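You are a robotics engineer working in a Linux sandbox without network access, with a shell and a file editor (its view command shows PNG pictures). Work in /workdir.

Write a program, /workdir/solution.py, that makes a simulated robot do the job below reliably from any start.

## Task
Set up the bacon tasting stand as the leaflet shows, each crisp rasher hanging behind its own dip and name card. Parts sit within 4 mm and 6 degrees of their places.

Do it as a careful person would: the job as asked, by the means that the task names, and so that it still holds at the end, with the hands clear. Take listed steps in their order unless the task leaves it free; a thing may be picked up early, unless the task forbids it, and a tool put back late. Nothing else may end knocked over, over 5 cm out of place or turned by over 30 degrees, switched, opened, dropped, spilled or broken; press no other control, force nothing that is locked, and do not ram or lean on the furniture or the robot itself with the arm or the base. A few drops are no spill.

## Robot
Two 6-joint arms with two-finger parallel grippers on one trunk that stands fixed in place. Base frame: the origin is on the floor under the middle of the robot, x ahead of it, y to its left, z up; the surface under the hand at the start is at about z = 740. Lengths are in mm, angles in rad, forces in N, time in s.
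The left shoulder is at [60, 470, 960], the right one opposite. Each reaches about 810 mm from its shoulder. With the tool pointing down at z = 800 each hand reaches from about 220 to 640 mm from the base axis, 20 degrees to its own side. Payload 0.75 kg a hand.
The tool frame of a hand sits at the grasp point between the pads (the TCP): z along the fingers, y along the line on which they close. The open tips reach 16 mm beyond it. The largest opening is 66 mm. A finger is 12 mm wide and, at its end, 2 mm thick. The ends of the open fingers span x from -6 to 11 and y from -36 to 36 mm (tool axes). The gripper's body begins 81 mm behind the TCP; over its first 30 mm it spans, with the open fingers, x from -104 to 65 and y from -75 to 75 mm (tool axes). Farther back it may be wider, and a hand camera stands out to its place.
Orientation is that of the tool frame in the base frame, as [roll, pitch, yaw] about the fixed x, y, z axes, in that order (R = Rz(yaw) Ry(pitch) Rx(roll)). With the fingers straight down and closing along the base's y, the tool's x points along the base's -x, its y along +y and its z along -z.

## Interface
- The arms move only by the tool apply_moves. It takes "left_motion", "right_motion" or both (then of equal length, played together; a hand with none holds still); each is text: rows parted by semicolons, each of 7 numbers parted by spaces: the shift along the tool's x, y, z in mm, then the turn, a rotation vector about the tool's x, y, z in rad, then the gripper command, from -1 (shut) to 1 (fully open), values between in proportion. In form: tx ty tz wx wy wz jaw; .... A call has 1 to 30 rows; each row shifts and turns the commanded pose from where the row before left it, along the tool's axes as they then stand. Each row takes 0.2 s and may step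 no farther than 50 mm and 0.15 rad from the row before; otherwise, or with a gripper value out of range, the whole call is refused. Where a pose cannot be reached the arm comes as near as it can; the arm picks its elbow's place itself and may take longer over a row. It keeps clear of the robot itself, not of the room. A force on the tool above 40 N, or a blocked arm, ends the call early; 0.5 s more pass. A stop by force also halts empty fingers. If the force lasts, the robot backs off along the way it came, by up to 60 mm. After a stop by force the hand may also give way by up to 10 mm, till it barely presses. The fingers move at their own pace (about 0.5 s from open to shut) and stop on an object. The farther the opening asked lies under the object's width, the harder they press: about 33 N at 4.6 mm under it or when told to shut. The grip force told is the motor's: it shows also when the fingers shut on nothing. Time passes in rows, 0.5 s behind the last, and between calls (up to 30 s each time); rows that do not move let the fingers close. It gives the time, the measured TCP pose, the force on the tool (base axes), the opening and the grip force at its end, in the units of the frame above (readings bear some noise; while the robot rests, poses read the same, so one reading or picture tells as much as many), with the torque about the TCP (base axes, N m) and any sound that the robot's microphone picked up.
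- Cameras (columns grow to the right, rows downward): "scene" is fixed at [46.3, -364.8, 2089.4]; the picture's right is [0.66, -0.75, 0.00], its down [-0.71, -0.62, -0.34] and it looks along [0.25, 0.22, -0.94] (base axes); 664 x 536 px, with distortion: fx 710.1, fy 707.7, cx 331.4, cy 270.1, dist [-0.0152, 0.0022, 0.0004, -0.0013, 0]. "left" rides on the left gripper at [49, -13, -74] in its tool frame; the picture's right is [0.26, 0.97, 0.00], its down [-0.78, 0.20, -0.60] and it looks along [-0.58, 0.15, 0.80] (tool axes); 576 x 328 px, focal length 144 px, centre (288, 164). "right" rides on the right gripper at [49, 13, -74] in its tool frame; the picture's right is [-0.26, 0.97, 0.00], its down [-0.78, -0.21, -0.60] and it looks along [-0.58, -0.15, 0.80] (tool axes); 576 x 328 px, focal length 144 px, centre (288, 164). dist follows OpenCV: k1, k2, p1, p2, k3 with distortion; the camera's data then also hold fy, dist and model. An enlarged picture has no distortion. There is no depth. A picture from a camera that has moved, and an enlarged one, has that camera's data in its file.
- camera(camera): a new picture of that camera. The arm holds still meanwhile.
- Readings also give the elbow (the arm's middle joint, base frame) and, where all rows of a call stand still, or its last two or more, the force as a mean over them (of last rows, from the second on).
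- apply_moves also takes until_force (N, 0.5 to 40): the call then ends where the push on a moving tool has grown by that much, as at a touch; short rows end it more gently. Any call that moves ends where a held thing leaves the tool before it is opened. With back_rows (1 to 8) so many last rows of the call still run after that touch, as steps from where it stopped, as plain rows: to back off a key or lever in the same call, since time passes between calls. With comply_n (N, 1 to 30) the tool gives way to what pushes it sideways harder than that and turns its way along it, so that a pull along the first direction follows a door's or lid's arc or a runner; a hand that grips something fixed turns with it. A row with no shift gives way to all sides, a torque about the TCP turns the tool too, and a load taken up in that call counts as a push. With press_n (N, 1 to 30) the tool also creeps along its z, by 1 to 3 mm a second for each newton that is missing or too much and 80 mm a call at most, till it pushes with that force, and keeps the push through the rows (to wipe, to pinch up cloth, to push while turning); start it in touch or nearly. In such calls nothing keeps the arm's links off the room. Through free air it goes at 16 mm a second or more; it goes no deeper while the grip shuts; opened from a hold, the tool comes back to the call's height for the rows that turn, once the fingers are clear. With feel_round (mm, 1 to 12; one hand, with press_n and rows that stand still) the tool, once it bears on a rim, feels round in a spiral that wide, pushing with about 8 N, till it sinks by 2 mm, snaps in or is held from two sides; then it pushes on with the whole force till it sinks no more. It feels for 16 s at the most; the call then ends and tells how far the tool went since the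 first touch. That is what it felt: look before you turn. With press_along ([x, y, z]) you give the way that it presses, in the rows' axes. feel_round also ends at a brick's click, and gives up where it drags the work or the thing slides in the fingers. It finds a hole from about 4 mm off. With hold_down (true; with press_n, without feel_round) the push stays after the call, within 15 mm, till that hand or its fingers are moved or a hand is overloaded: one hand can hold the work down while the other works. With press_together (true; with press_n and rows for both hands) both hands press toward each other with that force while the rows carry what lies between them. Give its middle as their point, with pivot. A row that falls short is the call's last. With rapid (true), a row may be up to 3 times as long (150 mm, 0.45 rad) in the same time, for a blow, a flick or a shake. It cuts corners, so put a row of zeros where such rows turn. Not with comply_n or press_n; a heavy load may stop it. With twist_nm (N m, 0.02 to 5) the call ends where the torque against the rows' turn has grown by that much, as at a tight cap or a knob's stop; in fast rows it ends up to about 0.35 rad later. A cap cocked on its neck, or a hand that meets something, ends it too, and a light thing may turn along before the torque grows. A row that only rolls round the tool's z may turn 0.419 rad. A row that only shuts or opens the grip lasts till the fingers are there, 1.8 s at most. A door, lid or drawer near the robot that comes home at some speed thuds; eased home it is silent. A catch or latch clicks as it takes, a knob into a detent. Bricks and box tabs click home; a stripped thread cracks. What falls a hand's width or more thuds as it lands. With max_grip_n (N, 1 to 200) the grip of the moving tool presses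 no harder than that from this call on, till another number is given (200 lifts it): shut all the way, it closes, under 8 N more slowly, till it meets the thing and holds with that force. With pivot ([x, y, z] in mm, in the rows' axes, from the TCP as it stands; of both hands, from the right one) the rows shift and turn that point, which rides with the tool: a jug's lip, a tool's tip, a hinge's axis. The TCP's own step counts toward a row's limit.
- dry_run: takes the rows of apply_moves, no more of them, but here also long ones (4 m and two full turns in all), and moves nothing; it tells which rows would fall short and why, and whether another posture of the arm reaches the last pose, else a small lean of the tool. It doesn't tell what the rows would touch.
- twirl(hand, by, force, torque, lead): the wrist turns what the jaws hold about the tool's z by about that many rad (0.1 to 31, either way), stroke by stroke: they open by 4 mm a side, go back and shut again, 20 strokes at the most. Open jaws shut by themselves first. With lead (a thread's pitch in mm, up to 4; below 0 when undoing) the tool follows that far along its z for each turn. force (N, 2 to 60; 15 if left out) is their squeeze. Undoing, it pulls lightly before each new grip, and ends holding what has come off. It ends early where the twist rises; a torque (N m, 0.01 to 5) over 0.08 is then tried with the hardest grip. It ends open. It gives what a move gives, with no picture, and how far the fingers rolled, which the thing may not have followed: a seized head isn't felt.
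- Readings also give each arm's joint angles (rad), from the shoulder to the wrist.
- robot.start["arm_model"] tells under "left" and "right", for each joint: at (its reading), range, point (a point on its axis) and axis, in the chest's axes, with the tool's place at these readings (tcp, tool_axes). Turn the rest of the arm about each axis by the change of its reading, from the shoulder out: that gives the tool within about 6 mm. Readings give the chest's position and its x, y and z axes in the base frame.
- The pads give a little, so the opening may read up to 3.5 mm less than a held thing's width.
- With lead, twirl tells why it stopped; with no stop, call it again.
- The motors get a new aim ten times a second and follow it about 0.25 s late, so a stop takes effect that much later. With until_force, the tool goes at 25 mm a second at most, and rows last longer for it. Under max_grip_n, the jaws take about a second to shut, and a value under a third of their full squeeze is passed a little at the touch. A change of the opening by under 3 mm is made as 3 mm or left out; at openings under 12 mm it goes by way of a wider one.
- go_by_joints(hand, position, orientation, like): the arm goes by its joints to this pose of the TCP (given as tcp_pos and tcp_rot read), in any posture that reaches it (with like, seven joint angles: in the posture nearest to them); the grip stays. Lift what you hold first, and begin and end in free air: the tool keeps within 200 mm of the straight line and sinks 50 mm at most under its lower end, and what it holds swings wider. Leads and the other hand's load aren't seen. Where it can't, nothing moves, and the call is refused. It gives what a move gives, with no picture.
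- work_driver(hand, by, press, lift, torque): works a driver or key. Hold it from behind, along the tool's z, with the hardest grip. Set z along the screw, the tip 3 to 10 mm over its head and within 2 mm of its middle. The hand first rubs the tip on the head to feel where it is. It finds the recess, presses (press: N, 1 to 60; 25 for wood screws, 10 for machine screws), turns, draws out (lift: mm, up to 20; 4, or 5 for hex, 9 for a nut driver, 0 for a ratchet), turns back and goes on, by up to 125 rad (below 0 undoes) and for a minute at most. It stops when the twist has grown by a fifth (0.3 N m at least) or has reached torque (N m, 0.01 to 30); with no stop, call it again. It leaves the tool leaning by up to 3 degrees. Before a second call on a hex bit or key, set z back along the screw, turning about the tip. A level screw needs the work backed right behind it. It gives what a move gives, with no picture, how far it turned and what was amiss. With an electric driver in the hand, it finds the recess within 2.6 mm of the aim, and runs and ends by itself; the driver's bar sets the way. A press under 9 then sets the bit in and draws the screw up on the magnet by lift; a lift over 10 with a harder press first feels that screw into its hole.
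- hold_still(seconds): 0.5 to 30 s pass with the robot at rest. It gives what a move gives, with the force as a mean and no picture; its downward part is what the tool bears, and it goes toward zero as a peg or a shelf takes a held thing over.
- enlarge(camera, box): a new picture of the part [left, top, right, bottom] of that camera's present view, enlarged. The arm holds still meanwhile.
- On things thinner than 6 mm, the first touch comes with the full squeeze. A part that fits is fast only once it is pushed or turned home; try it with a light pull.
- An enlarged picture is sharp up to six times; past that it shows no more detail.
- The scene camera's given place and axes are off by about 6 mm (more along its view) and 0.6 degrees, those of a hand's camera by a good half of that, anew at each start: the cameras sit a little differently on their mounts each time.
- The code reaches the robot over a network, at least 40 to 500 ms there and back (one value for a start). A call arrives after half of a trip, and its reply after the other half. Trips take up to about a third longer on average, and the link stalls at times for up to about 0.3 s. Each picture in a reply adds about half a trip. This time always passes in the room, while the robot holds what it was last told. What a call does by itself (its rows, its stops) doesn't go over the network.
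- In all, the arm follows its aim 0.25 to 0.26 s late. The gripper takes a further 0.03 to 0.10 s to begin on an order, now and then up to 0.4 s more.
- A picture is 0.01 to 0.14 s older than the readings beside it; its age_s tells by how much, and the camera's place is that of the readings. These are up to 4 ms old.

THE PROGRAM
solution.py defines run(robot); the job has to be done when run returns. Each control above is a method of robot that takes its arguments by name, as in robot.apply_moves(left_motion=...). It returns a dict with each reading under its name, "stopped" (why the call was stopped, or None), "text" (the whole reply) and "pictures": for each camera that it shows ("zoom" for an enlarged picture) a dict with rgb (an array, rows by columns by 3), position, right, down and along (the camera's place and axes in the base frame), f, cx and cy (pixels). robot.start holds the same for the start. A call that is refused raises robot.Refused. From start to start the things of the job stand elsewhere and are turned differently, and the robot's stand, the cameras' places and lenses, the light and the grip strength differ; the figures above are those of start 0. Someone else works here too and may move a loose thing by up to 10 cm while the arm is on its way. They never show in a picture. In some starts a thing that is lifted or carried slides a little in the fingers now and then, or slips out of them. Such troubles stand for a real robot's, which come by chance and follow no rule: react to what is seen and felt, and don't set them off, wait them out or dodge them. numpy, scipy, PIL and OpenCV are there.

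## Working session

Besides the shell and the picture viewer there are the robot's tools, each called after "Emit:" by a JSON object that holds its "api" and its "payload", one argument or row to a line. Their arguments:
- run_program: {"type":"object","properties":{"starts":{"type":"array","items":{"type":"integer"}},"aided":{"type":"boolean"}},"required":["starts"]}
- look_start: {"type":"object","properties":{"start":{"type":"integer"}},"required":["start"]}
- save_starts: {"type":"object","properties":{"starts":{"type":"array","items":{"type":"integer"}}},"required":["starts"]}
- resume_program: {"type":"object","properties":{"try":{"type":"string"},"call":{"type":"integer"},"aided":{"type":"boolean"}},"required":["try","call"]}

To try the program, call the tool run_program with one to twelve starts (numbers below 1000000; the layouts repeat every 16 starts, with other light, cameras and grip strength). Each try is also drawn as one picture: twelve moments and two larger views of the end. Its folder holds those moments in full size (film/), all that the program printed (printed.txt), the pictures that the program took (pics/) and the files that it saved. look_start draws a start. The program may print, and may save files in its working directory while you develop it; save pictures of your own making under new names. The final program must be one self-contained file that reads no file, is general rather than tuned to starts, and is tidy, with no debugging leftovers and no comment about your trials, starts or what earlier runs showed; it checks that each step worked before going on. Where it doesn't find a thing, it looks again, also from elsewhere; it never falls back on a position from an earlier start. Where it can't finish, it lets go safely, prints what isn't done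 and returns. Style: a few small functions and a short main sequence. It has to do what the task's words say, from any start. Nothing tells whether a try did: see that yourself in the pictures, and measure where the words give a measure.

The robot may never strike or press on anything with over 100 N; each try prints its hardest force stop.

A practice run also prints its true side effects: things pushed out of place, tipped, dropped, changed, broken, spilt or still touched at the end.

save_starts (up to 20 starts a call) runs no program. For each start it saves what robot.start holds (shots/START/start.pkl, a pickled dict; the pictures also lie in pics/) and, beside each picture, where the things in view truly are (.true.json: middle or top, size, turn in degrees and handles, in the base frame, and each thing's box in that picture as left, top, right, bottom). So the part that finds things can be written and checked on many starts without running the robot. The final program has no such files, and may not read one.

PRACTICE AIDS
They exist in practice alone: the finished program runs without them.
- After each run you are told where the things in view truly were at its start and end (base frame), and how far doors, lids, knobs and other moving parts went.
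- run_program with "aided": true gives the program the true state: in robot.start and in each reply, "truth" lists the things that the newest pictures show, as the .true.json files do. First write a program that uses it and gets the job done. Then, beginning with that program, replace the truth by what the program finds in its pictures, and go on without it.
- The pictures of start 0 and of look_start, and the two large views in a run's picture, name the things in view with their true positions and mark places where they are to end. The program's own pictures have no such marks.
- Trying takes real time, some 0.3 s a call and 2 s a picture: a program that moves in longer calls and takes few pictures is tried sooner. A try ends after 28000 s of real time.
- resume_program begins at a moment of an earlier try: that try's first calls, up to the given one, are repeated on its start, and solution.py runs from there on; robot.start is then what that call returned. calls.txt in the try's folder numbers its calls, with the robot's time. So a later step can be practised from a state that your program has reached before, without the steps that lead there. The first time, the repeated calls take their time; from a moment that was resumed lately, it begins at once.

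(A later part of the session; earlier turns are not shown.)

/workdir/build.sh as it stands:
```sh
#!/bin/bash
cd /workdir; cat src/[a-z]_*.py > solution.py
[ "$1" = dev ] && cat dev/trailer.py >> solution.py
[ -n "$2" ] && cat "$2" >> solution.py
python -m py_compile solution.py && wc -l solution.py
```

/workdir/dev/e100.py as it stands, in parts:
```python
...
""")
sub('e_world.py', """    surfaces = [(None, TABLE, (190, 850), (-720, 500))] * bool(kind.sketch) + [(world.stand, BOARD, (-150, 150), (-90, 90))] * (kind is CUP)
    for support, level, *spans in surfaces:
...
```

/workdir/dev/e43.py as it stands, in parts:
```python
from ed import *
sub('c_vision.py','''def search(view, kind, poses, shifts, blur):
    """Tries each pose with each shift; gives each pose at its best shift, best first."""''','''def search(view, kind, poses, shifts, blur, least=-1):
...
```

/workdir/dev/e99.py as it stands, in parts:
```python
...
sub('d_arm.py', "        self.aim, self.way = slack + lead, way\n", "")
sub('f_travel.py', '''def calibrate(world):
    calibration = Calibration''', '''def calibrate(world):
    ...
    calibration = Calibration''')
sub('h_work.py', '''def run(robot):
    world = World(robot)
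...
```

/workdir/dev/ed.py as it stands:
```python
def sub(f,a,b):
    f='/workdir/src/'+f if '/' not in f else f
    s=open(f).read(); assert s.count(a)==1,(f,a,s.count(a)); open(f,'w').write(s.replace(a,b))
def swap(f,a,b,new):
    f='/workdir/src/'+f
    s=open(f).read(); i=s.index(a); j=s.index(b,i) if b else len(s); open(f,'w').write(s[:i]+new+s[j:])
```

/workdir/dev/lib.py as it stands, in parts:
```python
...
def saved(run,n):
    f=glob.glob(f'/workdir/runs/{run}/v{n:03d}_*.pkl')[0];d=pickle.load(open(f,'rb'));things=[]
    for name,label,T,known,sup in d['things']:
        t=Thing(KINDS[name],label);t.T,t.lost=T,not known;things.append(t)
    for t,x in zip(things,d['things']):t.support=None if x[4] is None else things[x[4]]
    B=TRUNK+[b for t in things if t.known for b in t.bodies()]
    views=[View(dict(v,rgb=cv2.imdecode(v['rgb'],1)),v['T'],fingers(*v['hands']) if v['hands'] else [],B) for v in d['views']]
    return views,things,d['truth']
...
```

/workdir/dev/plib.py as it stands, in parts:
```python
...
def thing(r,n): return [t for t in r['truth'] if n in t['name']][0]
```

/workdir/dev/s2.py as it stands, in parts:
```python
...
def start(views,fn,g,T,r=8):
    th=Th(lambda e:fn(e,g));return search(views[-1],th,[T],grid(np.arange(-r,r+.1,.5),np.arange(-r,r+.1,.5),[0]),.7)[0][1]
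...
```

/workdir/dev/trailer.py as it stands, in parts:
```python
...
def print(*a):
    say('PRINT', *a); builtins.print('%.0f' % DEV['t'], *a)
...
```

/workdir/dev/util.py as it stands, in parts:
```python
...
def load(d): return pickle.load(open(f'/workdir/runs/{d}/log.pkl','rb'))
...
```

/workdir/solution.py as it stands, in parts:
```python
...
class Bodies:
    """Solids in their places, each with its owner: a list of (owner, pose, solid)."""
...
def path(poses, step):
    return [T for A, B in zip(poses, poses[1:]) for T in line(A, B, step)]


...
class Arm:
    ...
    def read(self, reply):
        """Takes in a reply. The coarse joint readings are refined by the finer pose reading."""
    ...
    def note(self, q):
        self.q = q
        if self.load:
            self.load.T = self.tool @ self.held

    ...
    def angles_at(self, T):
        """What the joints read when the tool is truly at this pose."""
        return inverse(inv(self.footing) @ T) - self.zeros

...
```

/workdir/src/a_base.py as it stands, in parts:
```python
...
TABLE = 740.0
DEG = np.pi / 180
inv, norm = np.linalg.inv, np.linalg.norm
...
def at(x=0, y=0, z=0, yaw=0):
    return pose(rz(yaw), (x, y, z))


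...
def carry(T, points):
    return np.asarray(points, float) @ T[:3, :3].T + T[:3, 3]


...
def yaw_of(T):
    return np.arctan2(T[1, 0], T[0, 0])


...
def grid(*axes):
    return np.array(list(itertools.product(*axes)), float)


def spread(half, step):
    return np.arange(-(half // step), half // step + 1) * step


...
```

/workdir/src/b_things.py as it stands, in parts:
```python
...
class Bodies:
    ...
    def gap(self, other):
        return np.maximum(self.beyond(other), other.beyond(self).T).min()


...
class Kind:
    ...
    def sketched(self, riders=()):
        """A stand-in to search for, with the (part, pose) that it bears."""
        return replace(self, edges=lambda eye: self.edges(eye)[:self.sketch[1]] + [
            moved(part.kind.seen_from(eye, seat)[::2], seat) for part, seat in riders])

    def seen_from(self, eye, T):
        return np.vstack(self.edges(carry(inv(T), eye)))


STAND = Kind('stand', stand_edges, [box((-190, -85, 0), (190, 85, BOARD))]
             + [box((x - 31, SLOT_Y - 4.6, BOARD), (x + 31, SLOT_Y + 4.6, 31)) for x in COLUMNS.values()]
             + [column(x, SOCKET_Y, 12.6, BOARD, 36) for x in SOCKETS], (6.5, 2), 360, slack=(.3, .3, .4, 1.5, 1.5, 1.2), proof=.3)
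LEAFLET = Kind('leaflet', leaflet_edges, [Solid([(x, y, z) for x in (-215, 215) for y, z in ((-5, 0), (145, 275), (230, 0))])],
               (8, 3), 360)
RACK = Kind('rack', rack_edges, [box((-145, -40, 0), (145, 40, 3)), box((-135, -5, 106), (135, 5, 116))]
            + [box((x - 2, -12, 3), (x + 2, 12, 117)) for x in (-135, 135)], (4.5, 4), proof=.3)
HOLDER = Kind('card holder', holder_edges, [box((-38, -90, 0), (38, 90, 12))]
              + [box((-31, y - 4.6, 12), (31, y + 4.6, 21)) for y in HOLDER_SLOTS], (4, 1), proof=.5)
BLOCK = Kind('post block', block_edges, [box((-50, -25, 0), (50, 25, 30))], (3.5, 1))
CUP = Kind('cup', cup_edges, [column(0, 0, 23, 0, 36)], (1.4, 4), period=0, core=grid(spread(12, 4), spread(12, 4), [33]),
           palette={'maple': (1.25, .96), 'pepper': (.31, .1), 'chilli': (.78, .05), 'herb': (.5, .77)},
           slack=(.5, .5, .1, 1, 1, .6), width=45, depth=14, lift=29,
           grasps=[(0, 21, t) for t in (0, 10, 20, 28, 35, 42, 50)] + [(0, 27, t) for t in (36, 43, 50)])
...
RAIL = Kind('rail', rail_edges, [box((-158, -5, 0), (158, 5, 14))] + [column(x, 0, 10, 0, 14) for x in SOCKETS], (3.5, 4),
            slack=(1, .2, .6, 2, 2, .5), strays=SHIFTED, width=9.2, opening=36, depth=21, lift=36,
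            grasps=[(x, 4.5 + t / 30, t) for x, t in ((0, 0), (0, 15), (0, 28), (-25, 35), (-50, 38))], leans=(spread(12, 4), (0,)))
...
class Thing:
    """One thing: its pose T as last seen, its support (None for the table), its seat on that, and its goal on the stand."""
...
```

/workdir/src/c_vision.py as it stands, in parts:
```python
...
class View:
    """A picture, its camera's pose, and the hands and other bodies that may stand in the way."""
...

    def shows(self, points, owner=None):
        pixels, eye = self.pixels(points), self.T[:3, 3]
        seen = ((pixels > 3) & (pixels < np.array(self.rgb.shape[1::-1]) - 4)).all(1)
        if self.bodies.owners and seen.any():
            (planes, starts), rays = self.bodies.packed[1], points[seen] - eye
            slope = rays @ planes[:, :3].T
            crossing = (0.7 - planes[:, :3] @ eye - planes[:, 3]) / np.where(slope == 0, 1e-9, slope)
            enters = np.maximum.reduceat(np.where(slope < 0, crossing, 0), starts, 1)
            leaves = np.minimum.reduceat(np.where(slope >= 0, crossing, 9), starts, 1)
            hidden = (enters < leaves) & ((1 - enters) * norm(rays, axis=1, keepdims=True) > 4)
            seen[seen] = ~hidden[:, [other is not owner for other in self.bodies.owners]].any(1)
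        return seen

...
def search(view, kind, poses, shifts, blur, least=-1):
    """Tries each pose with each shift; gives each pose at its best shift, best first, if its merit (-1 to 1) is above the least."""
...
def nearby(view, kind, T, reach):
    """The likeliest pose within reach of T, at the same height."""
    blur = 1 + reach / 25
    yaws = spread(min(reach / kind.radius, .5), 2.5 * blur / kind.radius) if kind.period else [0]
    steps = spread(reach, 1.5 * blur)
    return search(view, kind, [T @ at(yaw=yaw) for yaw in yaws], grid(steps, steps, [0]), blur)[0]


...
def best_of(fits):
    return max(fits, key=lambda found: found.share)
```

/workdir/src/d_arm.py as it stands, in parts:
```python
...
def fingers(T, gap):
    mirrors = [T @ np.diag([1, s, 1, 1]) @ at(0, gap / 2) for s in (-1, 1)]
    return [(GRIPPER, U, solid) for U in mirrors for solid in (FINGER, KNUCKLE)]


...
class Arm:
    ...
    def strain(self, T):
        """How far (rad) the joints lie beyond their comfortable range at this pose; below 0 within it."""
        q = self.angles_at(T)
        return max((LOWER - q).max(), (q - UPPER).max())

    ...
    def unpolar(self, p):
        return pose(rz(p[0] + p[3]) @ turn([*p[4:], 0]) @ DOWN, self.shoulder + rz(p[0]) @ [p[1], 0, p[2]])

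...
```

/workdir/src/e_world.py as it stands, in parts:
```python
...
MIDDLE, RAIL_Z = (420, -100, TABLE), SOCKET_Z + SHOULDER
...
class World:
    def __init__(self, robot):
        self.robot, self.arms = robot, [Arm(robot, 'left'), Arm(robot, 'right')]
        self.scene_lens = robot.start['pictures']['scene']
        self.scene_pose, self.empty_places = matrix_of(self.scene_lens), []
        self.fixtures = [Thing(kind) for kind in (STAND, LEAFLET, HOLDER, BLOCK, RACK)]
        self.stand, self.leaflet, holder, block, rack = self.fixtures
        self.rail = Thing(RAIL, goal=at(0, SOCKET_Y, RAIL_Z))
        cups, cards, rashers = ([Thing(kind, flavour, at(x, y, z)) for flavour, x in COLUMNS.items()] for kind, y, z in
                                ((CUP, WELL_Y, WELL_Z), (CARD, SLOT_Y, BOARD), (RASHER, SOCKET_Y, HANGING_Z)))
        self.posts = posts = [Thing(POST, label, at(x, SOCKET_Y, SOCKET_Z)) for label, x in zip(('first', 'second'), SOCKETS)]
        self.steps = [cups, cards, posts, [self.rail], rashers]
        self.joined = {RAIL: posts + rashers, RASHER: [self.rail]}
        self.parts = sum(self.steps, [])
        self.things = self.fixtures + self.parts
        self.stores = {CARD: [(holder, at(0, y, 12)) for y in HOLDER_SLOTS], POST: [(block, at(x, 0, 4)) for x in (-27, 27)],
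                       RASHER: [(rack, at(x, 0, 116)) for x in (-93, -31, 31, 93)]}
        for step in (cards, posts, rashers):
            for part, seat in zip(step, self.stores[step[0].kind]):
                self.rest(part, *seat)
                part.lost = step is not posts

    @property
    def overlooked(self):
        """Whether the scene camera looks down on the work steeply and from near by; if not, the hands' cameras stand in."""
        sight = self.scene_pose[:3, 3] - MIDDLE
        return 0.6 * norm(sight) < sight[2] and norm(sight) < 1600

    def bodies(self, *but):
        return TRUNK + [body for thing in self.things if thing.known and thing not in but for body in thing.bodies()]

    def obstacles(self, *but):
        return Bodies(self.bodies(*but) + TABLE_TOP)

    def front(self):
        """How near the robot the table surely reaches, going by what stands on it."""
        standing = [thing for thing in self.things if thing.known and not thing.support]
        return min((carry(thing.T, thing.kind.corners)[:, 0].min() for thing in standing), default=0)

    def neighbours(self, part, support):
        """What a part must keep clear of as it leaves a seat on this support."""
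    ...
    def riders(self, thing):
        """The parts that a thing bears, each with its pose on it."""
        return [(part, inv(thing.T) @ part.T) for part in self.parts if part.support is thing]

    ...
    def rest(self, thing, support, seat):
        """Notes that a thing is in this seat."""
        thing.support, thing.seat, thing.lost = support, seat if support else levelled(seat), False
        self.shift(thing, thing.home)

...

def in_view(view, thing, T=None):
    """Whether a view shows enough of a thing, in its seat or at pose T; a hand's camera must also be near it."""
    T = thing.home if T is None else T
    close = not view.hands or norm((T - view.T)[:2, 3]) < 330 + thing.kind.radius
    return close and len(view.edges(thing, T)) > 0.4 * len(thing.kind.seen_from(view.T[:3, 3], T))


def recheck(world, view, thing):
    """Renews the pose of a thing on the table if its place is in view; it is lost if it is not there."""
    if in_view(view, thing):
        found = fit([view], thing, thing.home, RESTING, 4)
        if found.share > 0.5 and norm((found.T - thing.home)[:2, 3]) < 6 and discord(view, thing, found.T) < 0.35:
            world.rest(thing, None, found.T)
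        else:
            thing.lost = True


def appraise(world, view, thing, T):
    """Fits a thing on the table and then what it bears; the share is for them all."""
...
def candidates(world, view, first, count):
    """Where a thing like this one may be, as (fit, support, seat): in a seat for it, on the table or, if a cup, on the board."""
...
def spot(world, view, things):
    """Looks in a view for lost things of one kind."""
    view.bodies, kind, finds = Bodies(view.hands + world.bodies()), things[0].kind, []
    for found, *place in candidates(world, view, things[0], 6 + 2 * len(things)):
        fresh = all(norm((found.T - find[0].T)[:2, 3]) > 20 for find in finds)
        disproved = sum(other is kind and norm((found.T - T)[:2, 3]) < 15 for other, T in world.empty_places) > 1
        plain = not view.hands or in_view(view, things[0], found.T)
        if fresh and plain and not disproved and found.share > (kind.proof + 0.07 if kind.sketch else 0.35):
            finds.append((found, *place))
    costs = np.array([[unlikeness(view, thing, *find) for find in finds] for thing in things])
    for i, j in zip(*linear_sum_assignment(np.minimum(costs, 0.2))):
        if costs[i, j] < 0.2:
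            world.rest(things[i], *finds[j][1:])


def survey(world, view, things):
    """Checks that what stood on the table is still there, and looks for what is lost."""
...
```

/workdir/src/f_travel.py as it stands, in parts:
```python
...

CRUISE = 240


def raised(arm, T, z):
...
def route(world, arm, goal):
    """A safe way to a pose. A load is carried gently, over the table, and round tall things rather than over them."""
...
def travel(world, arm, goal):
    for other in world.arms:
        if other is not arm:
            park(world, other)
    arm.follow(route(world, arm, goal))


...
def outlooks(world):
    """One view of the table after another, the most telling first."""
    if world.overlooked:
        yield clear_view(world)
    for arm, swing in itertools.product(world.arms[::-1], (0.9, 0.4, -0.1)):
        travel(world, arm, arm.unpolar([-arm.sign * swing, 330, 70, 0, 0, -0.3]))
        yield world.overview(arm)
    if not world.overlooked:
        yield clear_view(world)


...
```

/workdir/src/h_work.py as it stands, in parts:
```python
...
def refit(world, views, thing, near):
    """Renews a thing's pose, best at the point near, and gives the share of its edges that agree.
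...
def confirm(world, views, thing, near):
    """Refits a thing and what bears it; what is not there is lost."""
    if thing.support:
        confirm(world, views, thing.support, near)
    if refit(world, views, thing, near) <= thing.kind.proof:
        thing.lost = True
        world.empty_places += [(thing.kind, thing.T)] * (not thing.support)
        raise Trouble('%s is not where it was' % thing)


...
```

View /workdir/tmp/a.png

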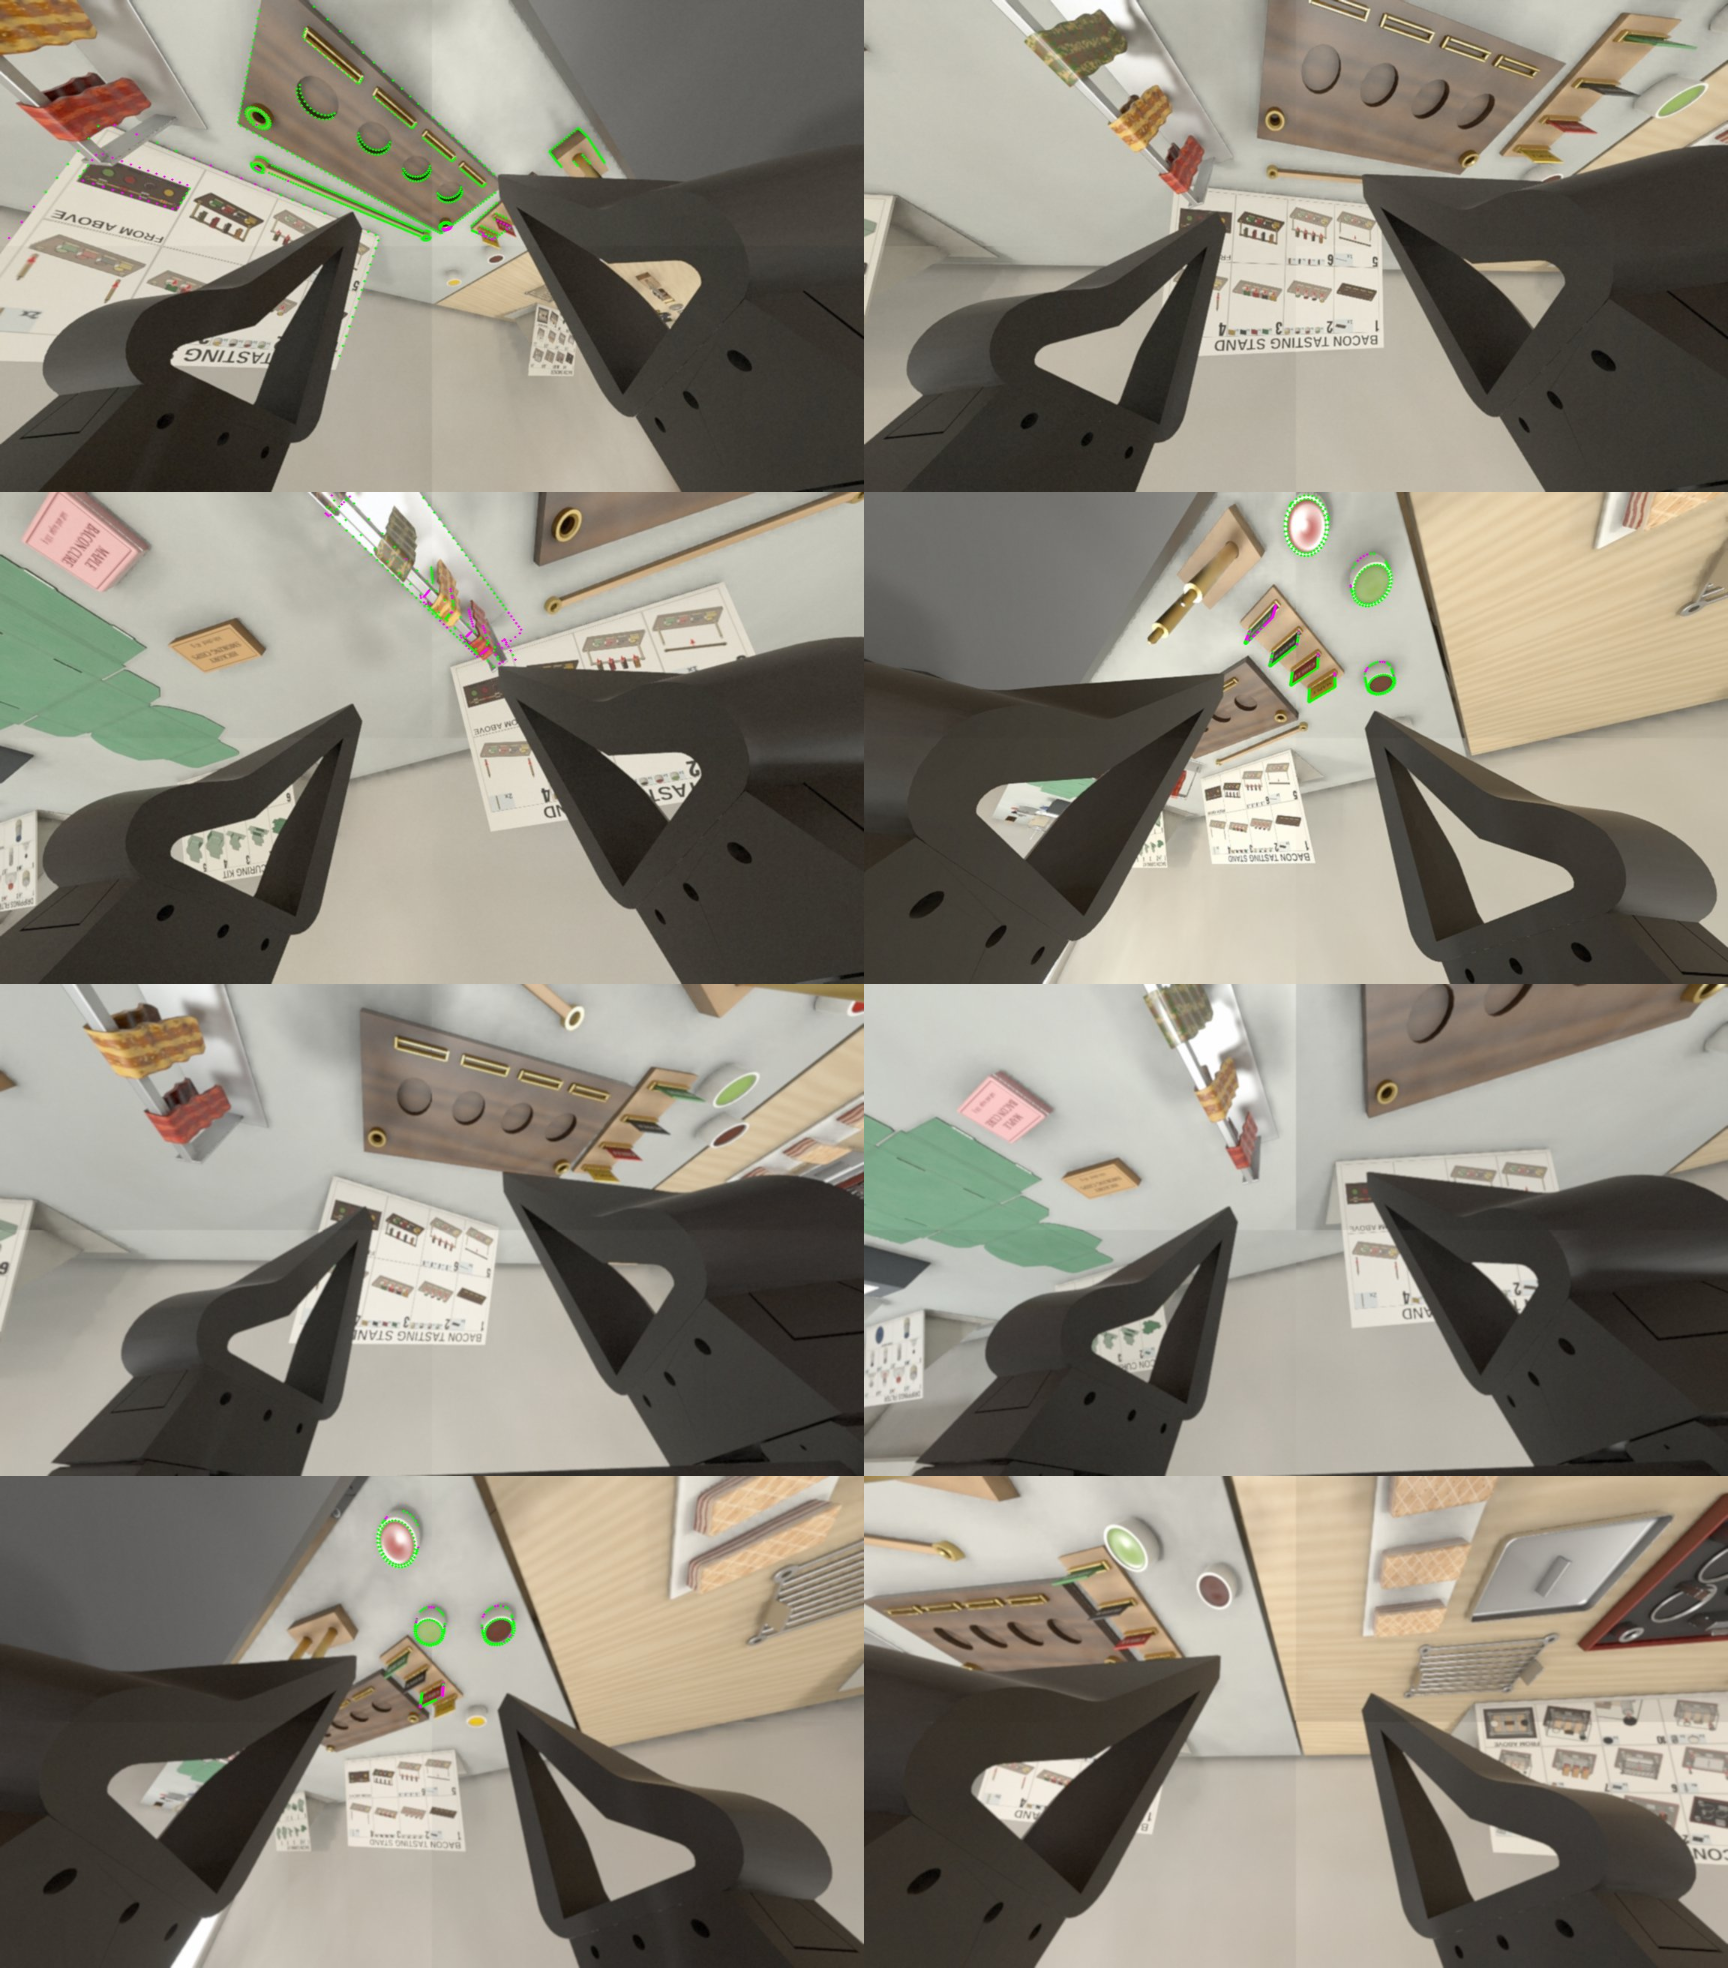

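```bash
cd /workdir/dev; cat > t_cover.py <<'E'
from lib import *
import json
class Fake:
    def __init__(s,start):s.start=pickle.load(open(f'/workdir/shots/{start}/start.pkl','rb'))
w=World(Fake(139));items=[]
for s in range(200,216):
    tr={}
    for f in glob.glob(f'/workdir/shots/{s}/pics/*.true.json'):
        j=json.load(open(f));j=j if isinstance(j,list) else j.get('things',j)
        for t in j:tr[t['name'],tuple(np.round(t['centre'][:2]))]=t
    g=lambda k:[t for t in tr.values() if k in t['name']]
    for t in g(' cup'):items.append((CUP,at(*t['centre'][:2],TABLE)))
    for k,K,n,dy in (('tasting stand',STAND,1,0),('bacon rail',RAIL,1,0),('rasher',RACK,4,0),('name card',HOLDER,4,0),('brass post',BLOCK,2,0)):
        L=g(k)
        if len(L)==n:items.append((K,at(*np.mean([t['centre'][:2] for t in L],0),TABLE,L[0]['yaw']*DEG)))
for x,y in ((590,-300),(650,-276),(680,-100),(640,-200),(700,0)):items.append((LEAFLET,at(x,y,TABLE,-100*DEG)))
for K in (CUP,STAND,RAIL,RACK,HOLDER,BLOCK):
    P=np.array([T[:2,3] for k,T in items if k is K]);print(K.name,len(P),P.min(0),P.max(0))
def cover(ps):
    best=np.zeros(len(items));first=np.full(len(items),-1)
    for i,(arm,p) in enumerate(ps):
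        T=arm.unpolar(p);assert arm.strain(T)<0,(p,arm.strain(T))
        v=View(arm.lens,T@arm.mount,fingers(T,66))
        for j,(K,U) in enumerate(items):
            if norm((U-v.T)[:2,3])<330+K.radius:
                E=K.seen_from(v.T[:3,3],U);sh=v.shows(carry(U,E[:,:3])).mean();best[j]=max(best[j],sh)
                if sh>.9 and first[j]<0:first[j]=i
    for K in (CUP,STAND,RAIL,RACK,HOLDER,BLOCK,LEAFLET):
        m=np.array([k is K for k,_ in items]);print('   ',K.name,'min %.2f'%best[m].min(),'>.9: %d/%d'%((best[m]>.9).sum(),m.sum()),np.bincount(first[m]+1))
for name,rings,swings in (('A',((280,130,0),(450,130,0)),(.9,.35,-.2)),('B',((300,160,0),(450,120,-.2)),(.9,.35,-.2)),('C',((330,170,.1),(450,120,-.15)),(.95,.45,-.2))):
    print(name);cover([(arm,[-arm.sign*s,r,z,0,0,t]) for arm in w.arms[::-1] for s in swings for r,z,t in rings])
E
time python t_cover.py
```

```text
cup 64 [ 237. -136.] [722. 374.]
stand 16 [ 377. -246.] [524. -69.]
rail 16 [ 254. -321.] [576. -50.]
rack 16 [ 354.5 -585. ] [ 580.  -380.5]
card holder 16 [365.5  30. ] [578. 215.]
post block 16 [215.  -35.5] [365. 234.]
A
    cup min 0.00 >.9: 56/64 [ 8  0  4  0  0  0  0 27 15  0 10]
    stand min 0.98 >.9: 16/16 [0 8 8]
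    rail min 1.00 >.9: 16/16 [0 8 4 4]
    rack min 0.94 >.9: 16/16 [ 0 12  0  3  0  1]
    card holder min 0.98 >.9: 16/16 [0 2 2 0 0 0 0 7 5]
    post block min 1.00 >.9: 16/16 [ 0  0  4  0  0  0  0 12]
    leaflet min 0.67 >.9: 4/5 [1 0 0 2 0 0 0 1 1]
B
    cup min 0.23 >.9: 57/64 [ 7  0  5  0  0  0  0 31  9  1 11]
    stand min 0.97 >.9: 16/16 [ 0 11  5]
    rail min 1.00 >.9: 16/16 [0 7 2 7]
    rack min 0.97 >.9: 16/16 [ 0 12  0  2  0  2]
    card holder min 1.00 >.9: 16/16 [0 2 4 0 0 0 0 5 5]
    post block min 1.00 >.9: 16/16 [0 0 7 1 0 0 0 8]
    leaflet min 0.72 >.9: 4/5 [1 0 0 2 0 0 0 1 1]
C
    cup min 0.69 >.9: 62/64 [ 2  0  5  0  1  0  0 30  8  2 16]
    stand min 0.97 >.9: 16/16 [ 0 11  5]
    rail min 1.00 >.9: 16/16 [ 0 11  2  3]
    rack min 0.92 >.9: 16/16 [ 0 12  0  3  0  1]
    card holder min 1.00 >.9: 16/16 [0 6 5 0 0 0 0 1 4]
    post block min 1.00 >.9: 16/16 [ 0  0  4  0  0  0  0 12]
    leaflet min 0.78 >.9: 4/5 [1 0 0 2 1 0 0 0 1]
real	0m1.366s
user	0m1.394s
sys	0m0.088s
```

```bash
cd /workdir/dev; python - <<'E'
from ed import *
sub('c_vision.py',"""    def shows(self, points, owner=None):
        pixels, eye = self.pixels(points), self.T[:3, 3]
""","""    def shows(self, points, owner=None, bodies=None):
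        pixels, eye, bodies = self.pixels(points), self.T[:3, 3], bodies or self.bodies
""")
sub('c_vision.py',"if self.bodies.owners and seen.any():","if bodies.owners and seen.any():")
sub('c_vision.py',"= self.bodies.packed[1], points","= bodies.packed[1], points")
sub('c_vision.py',"for other in self.bodies.owners]","for other in bodies.owners]")
swap('e_world.py','def in_view(','def recheck(','''def in_view(view, thing, T=None):
    """Whether a view shows enough of a thing, in its seat or at pose T; a hand's camera must be near it and take it all in."""
    T = thing.home if T is None else T
    points = carry(T, thing.kind.seen_from(view.T[:3, 3], T)[:, :3])
    if view.hands:
        framed = view.shows(points, bodies=Bodies(view.hands)).mean() > (0.6 if thing.kind is LEAFLET else 0.87)
        if not framed or norm((T - view.T)[:2, 3]) > 360 + thing.kind.radius / 2:
            return False
    return view.shows(points, thing).mean() > 0.4


''')
sub('f_travel.py',"""    for arm, swing in itertools.product(world.arms[::-1], (0.9, 0.4, -0.1)):
        travel(world, arm, arm.unpolar([-arm.sign * swing, 330, 70, 0, 0, -0.3]))
""","""    for (radius, height, tilt), arm, swing in itertools.product(RINGS, world.arms[::-1], (0.95, 0.45, -0.15)):
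        travel(world, arm, arm.unpolar([-arm.sign * swing, radius, height, 0, 0, tilt]))
""")
sub('f_travel.py',"CRUISE = 240\n","CRUISE = 240\nRINGS = (330, 170, 0.1), (480, 120, -0.2)\n")
E
python - <<'E'
import re
s=open('t_cover.py').read()
s=s.replace("330+K.radius","360+K.radius/2").replace("sh>.9","sh>.87").replace("best[m]>.9","best[m]>.87")
s=s[:s.index('for name,rings')]+"cover([(arm,[-arm.sign*s,r,z,0,0,t]) for (r,z,t) in RINGS for arm in w.arms[::-1] for s in (.95,.45,-.15)])\n"
s+='''
for t in w.things:t.lost=True
for (r,z,t),arm,s in itertools.product(RINGS,w.arms[::-1],(.95,.45,-.15)):
    T=arm.unpolar([-arm.sign*s,r,z,0,0,t]);way=route(w,arm,T);print(arm.side,T[:3,3].round(),'strain %.2f'%arm.strain(T),len(way),min(U[2,3] for U in way).round());arm.note(arm.angles_at(T))
'''
open('t_cover.py','w').write(s)
E
python t_cover.py | tail -19; cd ..; python - <<'E'
import glob,os,collections
B=collections.defaultdict(list)
for d in glob.glob('runs/0*'):
    try:
        t0=os.path.getmtime(d+'/solution.py');t1=max(os.path.getmtime(f) for f in glob.glob(d+'/*'));n=len(open(d+'/calls.txt').readlines())
        B[d[5:8]].append((round((t1-t0)/60),n))
    except Exception as e:pass
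for k in sorted(B):
    if int(k)>20:print(k,B[k])
E
```

```text
    cup min 1.00 >.9: 64/64 [ 0  2  0  0 32 13  0  5  0  0  4  8]
    stand min 0.96 >.9: 16/16 [ 0 12  0  0  3  0  0  1]
    rail min 1.00 >.9: 16/16 [ 0 11  3  1  0  0  0  1]
    rack min 0.92 >.9: 16/16 [ 0 12  2  2]
    card holder min 0.94 >.9: 16/16 [0 3 0 0 7 6]
    post block min 1.00 >.9: 16/16 [ 0  0  3  0 13]
    leaflet min 0.80 >.9: 4/5 [1 0 2 0 0 0 0 0 2]
right [ 252. -202. 1130.] strain -0.20 14 1047.0
right [ 357. -326. 1130.] strain -0.20 9 1130.0
right [ 386. -519. 1130.] strain -0.20 11 1130.0
left [ 252.  202. 1130.] strain -0.20 13 981.0
left [ 357.  326. 1130.] strain -0.20 9 1130.0
left [ 386.  519. 1130.] strain -0.20 11 1130.0
right [ 339.  -80. 1080.] strain -0.58 22 1080.0
right [ 492. -261. 1080.] strain -0.58 12 1080.0
right [ 535. -542. 1080.] strain -0.58 14 1080.0
left [ 339.   80. 1080.] strain -0.58 22 1080.0
left [ 492.  261. 1080.] strain -0.58 12 1080.0
left [ 535.  542. 1080.] strain -0.58 14 1080.0
021 [(11, 252), (10, 252), (10, 252)]
022 [(24, 328), (35, 491), (27, 371), (31, 397), (21, 259), (20, 271), (34, 480), (28, 389), (34, 441), (26, 327), (27, 369), (36, 518)]
023 [(26, 551), (38, 798)]
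024 [(20, 452)]
025 [(26, 361), (27, 411), (36, 592), (43, 716)]
026 [(5, 111)]
027 [(4, 109)]
028 [(0, 106)]
030 [(27, 480), (37, 633), (41, 781), (33, 585)]
031 [(30, 599), (29, 565), (33, 648), (29, 586)]
032 [(37, 591), (24, 407), (40, 664), (25, 395)]
033 [(31, 551), (37, 614), (37, 663), (30, 510)]
034 [(41, 569), (41, 657), (40, 613), (40, 645), (44, 680), (44, 677)]
035 [(39, 665), (33, 609), (32, 564), (35, 597), (40, 704), (37, 593)]
036 [(48, 689), (42, 563)]
037 [(44, 704), (40, 603), (36, 616)]
038 [(35, 677), (32, 613), (30, 578), (34, 590), (37, 697)]
039 [(39, 603), (42, 635), (37, 562), (38, 626), (41, 678)]
040 [(28, 501), (34, 604), (33, 585), (35, 645), (38, 651), (38, 678)]
041 [(24, 517)]
043 [(6, 547)]
044 [(37, 660), (31, 555), (38, 658), (38, 722), (36, 632)]
046 [(22, 501)]
047 [(4, 60), (40, 704), (38, 444), (29, 583)]
050 [(9, 157), (10, 171)]
```

```bash
cd /workdir/dev; python - <<'E'
from ed import *
swap('e_world.py','    @property\n    def overlooked','    def bodies(self, *but):','''    @property
    def overlooked(self):
        """Whether the scene camera looks down on the work from near by, past the parked arms; if not, the hands' cameras stand in."""
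        x, y, z = self.scene_pose[:3, 3] - MIDDLE
        return abs(x) < 0.45 * z and abs(y) < 1.3 * z and norm((x, y, z)) < 1600

    def is_disproved(self, kind, T):
        """Whether close looks at this place on the table have more than once missed such a thing, over and above those that saw it."""
        return sum(-1 if there else 1 for other, U, there in self.close_looks if other is kind and norm((T - U)[:2, 3]) < 15) > 1

''')
sub('e_world.py',"self.scene_pose, self.empty_places =","self.scene_pose, self.close_looks =")
sub('e_world.py',"""        disproved = sum(other is kind and norm((found.T - T)[:2, 3]) < 15 for other, T in world.empty_places) > 1
        plain = not view.hands or in_view(view, things[0], found.T)
        if fresh and plain and not disproved and found.share > (kind.proof + 0.07 if kind.sketch else 0.35):
""","""        credible = not world.is_disproved(kind, found.T) and (not view.hands or in_view(view, things[0], found.T))
        if fresh and credible and found.share > (kind.proof + 0.07 if kind.sketch else 0.35):
""")
sub('h_work.py',"""    if refit(world, views, thing, near) <= thing.kind.proof:
        thing.lost = True
        world.empty_places += [(thing.kind, thing.T)] * (not thing.support)
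""","""    there = refit(world, views, thing, near) > thing.kind.proof
    if not thing.support:
        world.close_looks.append((thing.kind, thing.T, there))
    if not there:
        thing.lost = True
""")
E
cat > t_smoke.py <<'E'
from lib import *
class Fake:
    def __init__(s,start):s.start=pickle.load(open(f'/workdir/shots/{start}/start.pkl','rb'))
print([(s,bool(World(Fake(s)).overlooked)) for s in (0,13,29,45,124,204,208,214,139,140,149)])
for run,st,ns in (('050_start139',139,(5,7,8)),):
    w=World(Fake(st))
    for n in ns:
        v=saved(run,n)[0][0];v.bodies=Bodies(v.hands+w.bodies());survey(w,v,w.things);print(n,[(str(t),t.T[:2,3].round().tolist()) for t in w.things if t.known])
    c=w.steps[0][1];confirm(w,[v,v],c,c.T[:3,3]);print(w.close_looks[-1][2],w.is_disproved(CUP,c.T))
E
time python t_smoke.py; cd ..; ./build.sh; awk 'length>140' solution.py; python -m pyflakes solution.py 2>/dev/null | head; cp solution.py final_e.py; cp -r src src_e
```

```text
[(0, True), (13, True), (29, True), (45, True), (124, True), (204, True), (208, True), (214, True), (139, False), (140, False), (149, False)]
5 [('the stand', [396.0, -166.0]), ('the rail', [533.0, -165.0])]
7 [('the stand', [396.0, -166.0]), ('the rail', [533.0, -165.0])]
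8 [('the stand', [396.0, -166.0]), ('the post block', [212.0, 107.0]), ('the pepper cup', [486.0, 203.0]), ('the chilli cup', [247.0, 213.0]), ('the herb cup', [336.0, 247.0]), ('the first post', [211.0, 80.0]), ('the second post', [212.0, 134.0]), ('the rail', [533.0, -165.0])]
True False
1613 solution.py
real	0m47.320s
user	0m46.421s
sys	0m0.941s
```

```bash
cd /workdir/dev; cat > t_s3.py <<'E'
from lib import *
class Fake:
    def __init__(s,start):s.start=pickle.load(open(f'/workdir/shots/{start}/start.pkl','rb'))
for run,st,n in (('050_start139',139,8),('050_start139',139,4),('050_start140',140,11)):
    w=World(Fake(st));vs,things,_=saved(run,n);v=vs[0];h=w.fixtures[2];T=things[2].T
    w.rest(w.stand,None,things[0].T);v.bodies=Bodies(v.hands+w.bodies())
    pts=carry(T,HOLDER.seen_from(v.T[:3,3],T)[:,:3]);print(T[:2,3],v.shows(pts,bodies=Bodies(v.hands)).mean(),appraise(w,v,h,T).share)
    v.bodies=Bodies(v.hands+w.bodies())
    for f,*_ in candidates(w,v,h,8)[:3]:print('   ',f.T[:2,3].round(),round(yaw_of(f.T)/DEG),round(f.share,2),in_view(v,h,f.T))
E
time python t_s3.py
```

```text
[361.   110.29] 1.0 0.8977797718982363
    [377. 111.] 94 0.44 True
    [426. 115.] -86 0.38 True
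    [377. 111.] -86 0.37 True
[370.93 110.71] 1.0 0.8770251983748171
    [371. 111.] -86 0.89 True
    [371. 111.] -86 0.87 True
    [371. 111.] 94 0.87 True
[434.09  37.33] 1.0 0.8738465458997099
    [386.  33.] -88 0.48 True
    [452.  32.] -89 0.47 True
    [ 769. -383.] -54 0.4 False
real	0m10.324s
user	0m10.279s
sys	0m0.192s
```

```bash
cd /workdir/dev; cat > t_s3.py <<'E'
from lib import *
class Fake:
    def __init__(s,start):s.start=pickle.load(open(f'/workdir/shots/{start}/start.pkl','rb'))
def scan2(view, kind, surface, spans, others, count, tile):
    blur, picks, corners = kind.sketch[0], [], kind.solids[0].corners
    step, steps = 2.5 * blur / kind.radius, spread(tile / 2 + blur, 2 * blur)
    yaws = np.arange(0, max(kind.period * DEG, step), step)
    tiles = grid(*[np.arange(low + tile / 2, high, tile) for low, high in spans]);tiles=tiles[norm(tiles-view.T[:2,3],axis=1)<400]
    for T in search(view, kind, [surface @ at(x, y, 0, yaw) for x, y in tiles for yaw in yaws], grid(steps, steps, [0]), blur):
        fresh = all(abs(carry(T, corners) - carry(U, corners)).max() > 16 + 4 * blur for U in picks)
        if fresh and Bodies(Thing(kind).bodies(T)).gap(others) > -12:
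            picks.append(T)
            if len(picks) == count:break
    return picks
for run,st,n in [(('050_start139',139,8),('050_start139',139,4)),(('050_start140',140,11),('050_start140',140,4))][int(sys.argv[1])]:
    w=World(Fake(st));vs,things,_=saved(run,n);v=vs[0];h=w.fixtures[2];T0=things[2].T;print(st,n,T0[:2,3])
    w.rest(w.stand,None,things[0].T);v.bodies=Bodies(v.hands+w.bodies());K=HOLDER
    for tile in (220,110):
        P=scan2(v,K.sketched(w.riders(h)),at(z=TABLE),((190,850),(-720,500)),Bodies(w.bodies()),5,tile)
        print(' ',tile,[T[:2,3].round().tolist() for T in P])
        for name,M in (('sketch',K.sketched()),('full',K),('riders',K.sketched(w.riders(h)))):
            f=best_of(appraise(w,v,h,nearby(v,M,T,20)) for T in P);print('    ',name,f.T[:2,3].round(),round(f.share,2))
E
sed -i '1i import sys' t_s3.py; (python t_s3.py 0 > /tmp/o0 & python t_s3.py 1 > /tmp/o1; wait); cat /tmp/o0 /tmp/o1
```

```text
139 8 [361.   110.29]
  220 [[364.0, 106.0], [408.0, 114.0], [356.0, 130.0], [348.0, 162.0], [316.0, 146.0]]
     sketch [377. 111.] 0.44
     full [362. 110.] 0.89
     riders [362. 110.] 0.92
  110 [[363.0, 113.0], [409.0, 121.0], [363.0, 121.0], [363.0, 105.0], [409.0, 105.0]]
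     sketch [377. 111.] 0.45
     full [362. 110.] 0.9
     riders [362. 110.] 0.91
139 4 [370.93 110.71]
  220 [[372.0, 114.0], [380.0, 98.0], [424.0, 114.0], [372.0, 122.0], [356.0, 158.0]]
     sketch [371. 111.] 0.89
     full [371. 111.] 0.89
     riders [371. 111.] 0.88
  110 [[371.0, 113.0], [425.0, 113.0], [371.0, 121.0], [371.0, 105.0], [277.0, 97.0]]
     sketch [371. 111.] 0.87
     full [371. 111.] 0.88
     riders [371. 111.] 0.88
140 11 [434.09  37.33]
  220 [[432.0, 34.0], [380.0, 42.0], [252.0, 10.0], [388.0, 26.0], [432.0, 58.0]]
     sketch [452.  33.] 0.51
     full [435.  33.] 0.88
     riders [435.  33.] 0.87
  110 [[433.0, 35.0], [425.0, 49.0], [379.0, 35.0], [425.0, 49.0], [425.0, 65.0]]
     sketch [435.  33.] 0.88
     full [435.  33.] 0.88
     riders [435.  33.] 0.89
140 4 [441.86  42.05]
  220 [[424.0, 50.0], [432.0, 34.0], [372.0, 50.0], [412.0, 82.0], [424.0, 50.0]]
     sketch [445.  47.] 0.41
     full [429.  44.] 0.86
     riders [429.  44.] 0.87
  110 [[425.0, 49.0], [519.0, 57.0], [379.0, 43.0], [411.0, 73.0], [425.0, 51.0]]
     sketch [429.  44.] 0.85
     full [429.  44.] 0.85
     riders [429.  44.] 0.86
```

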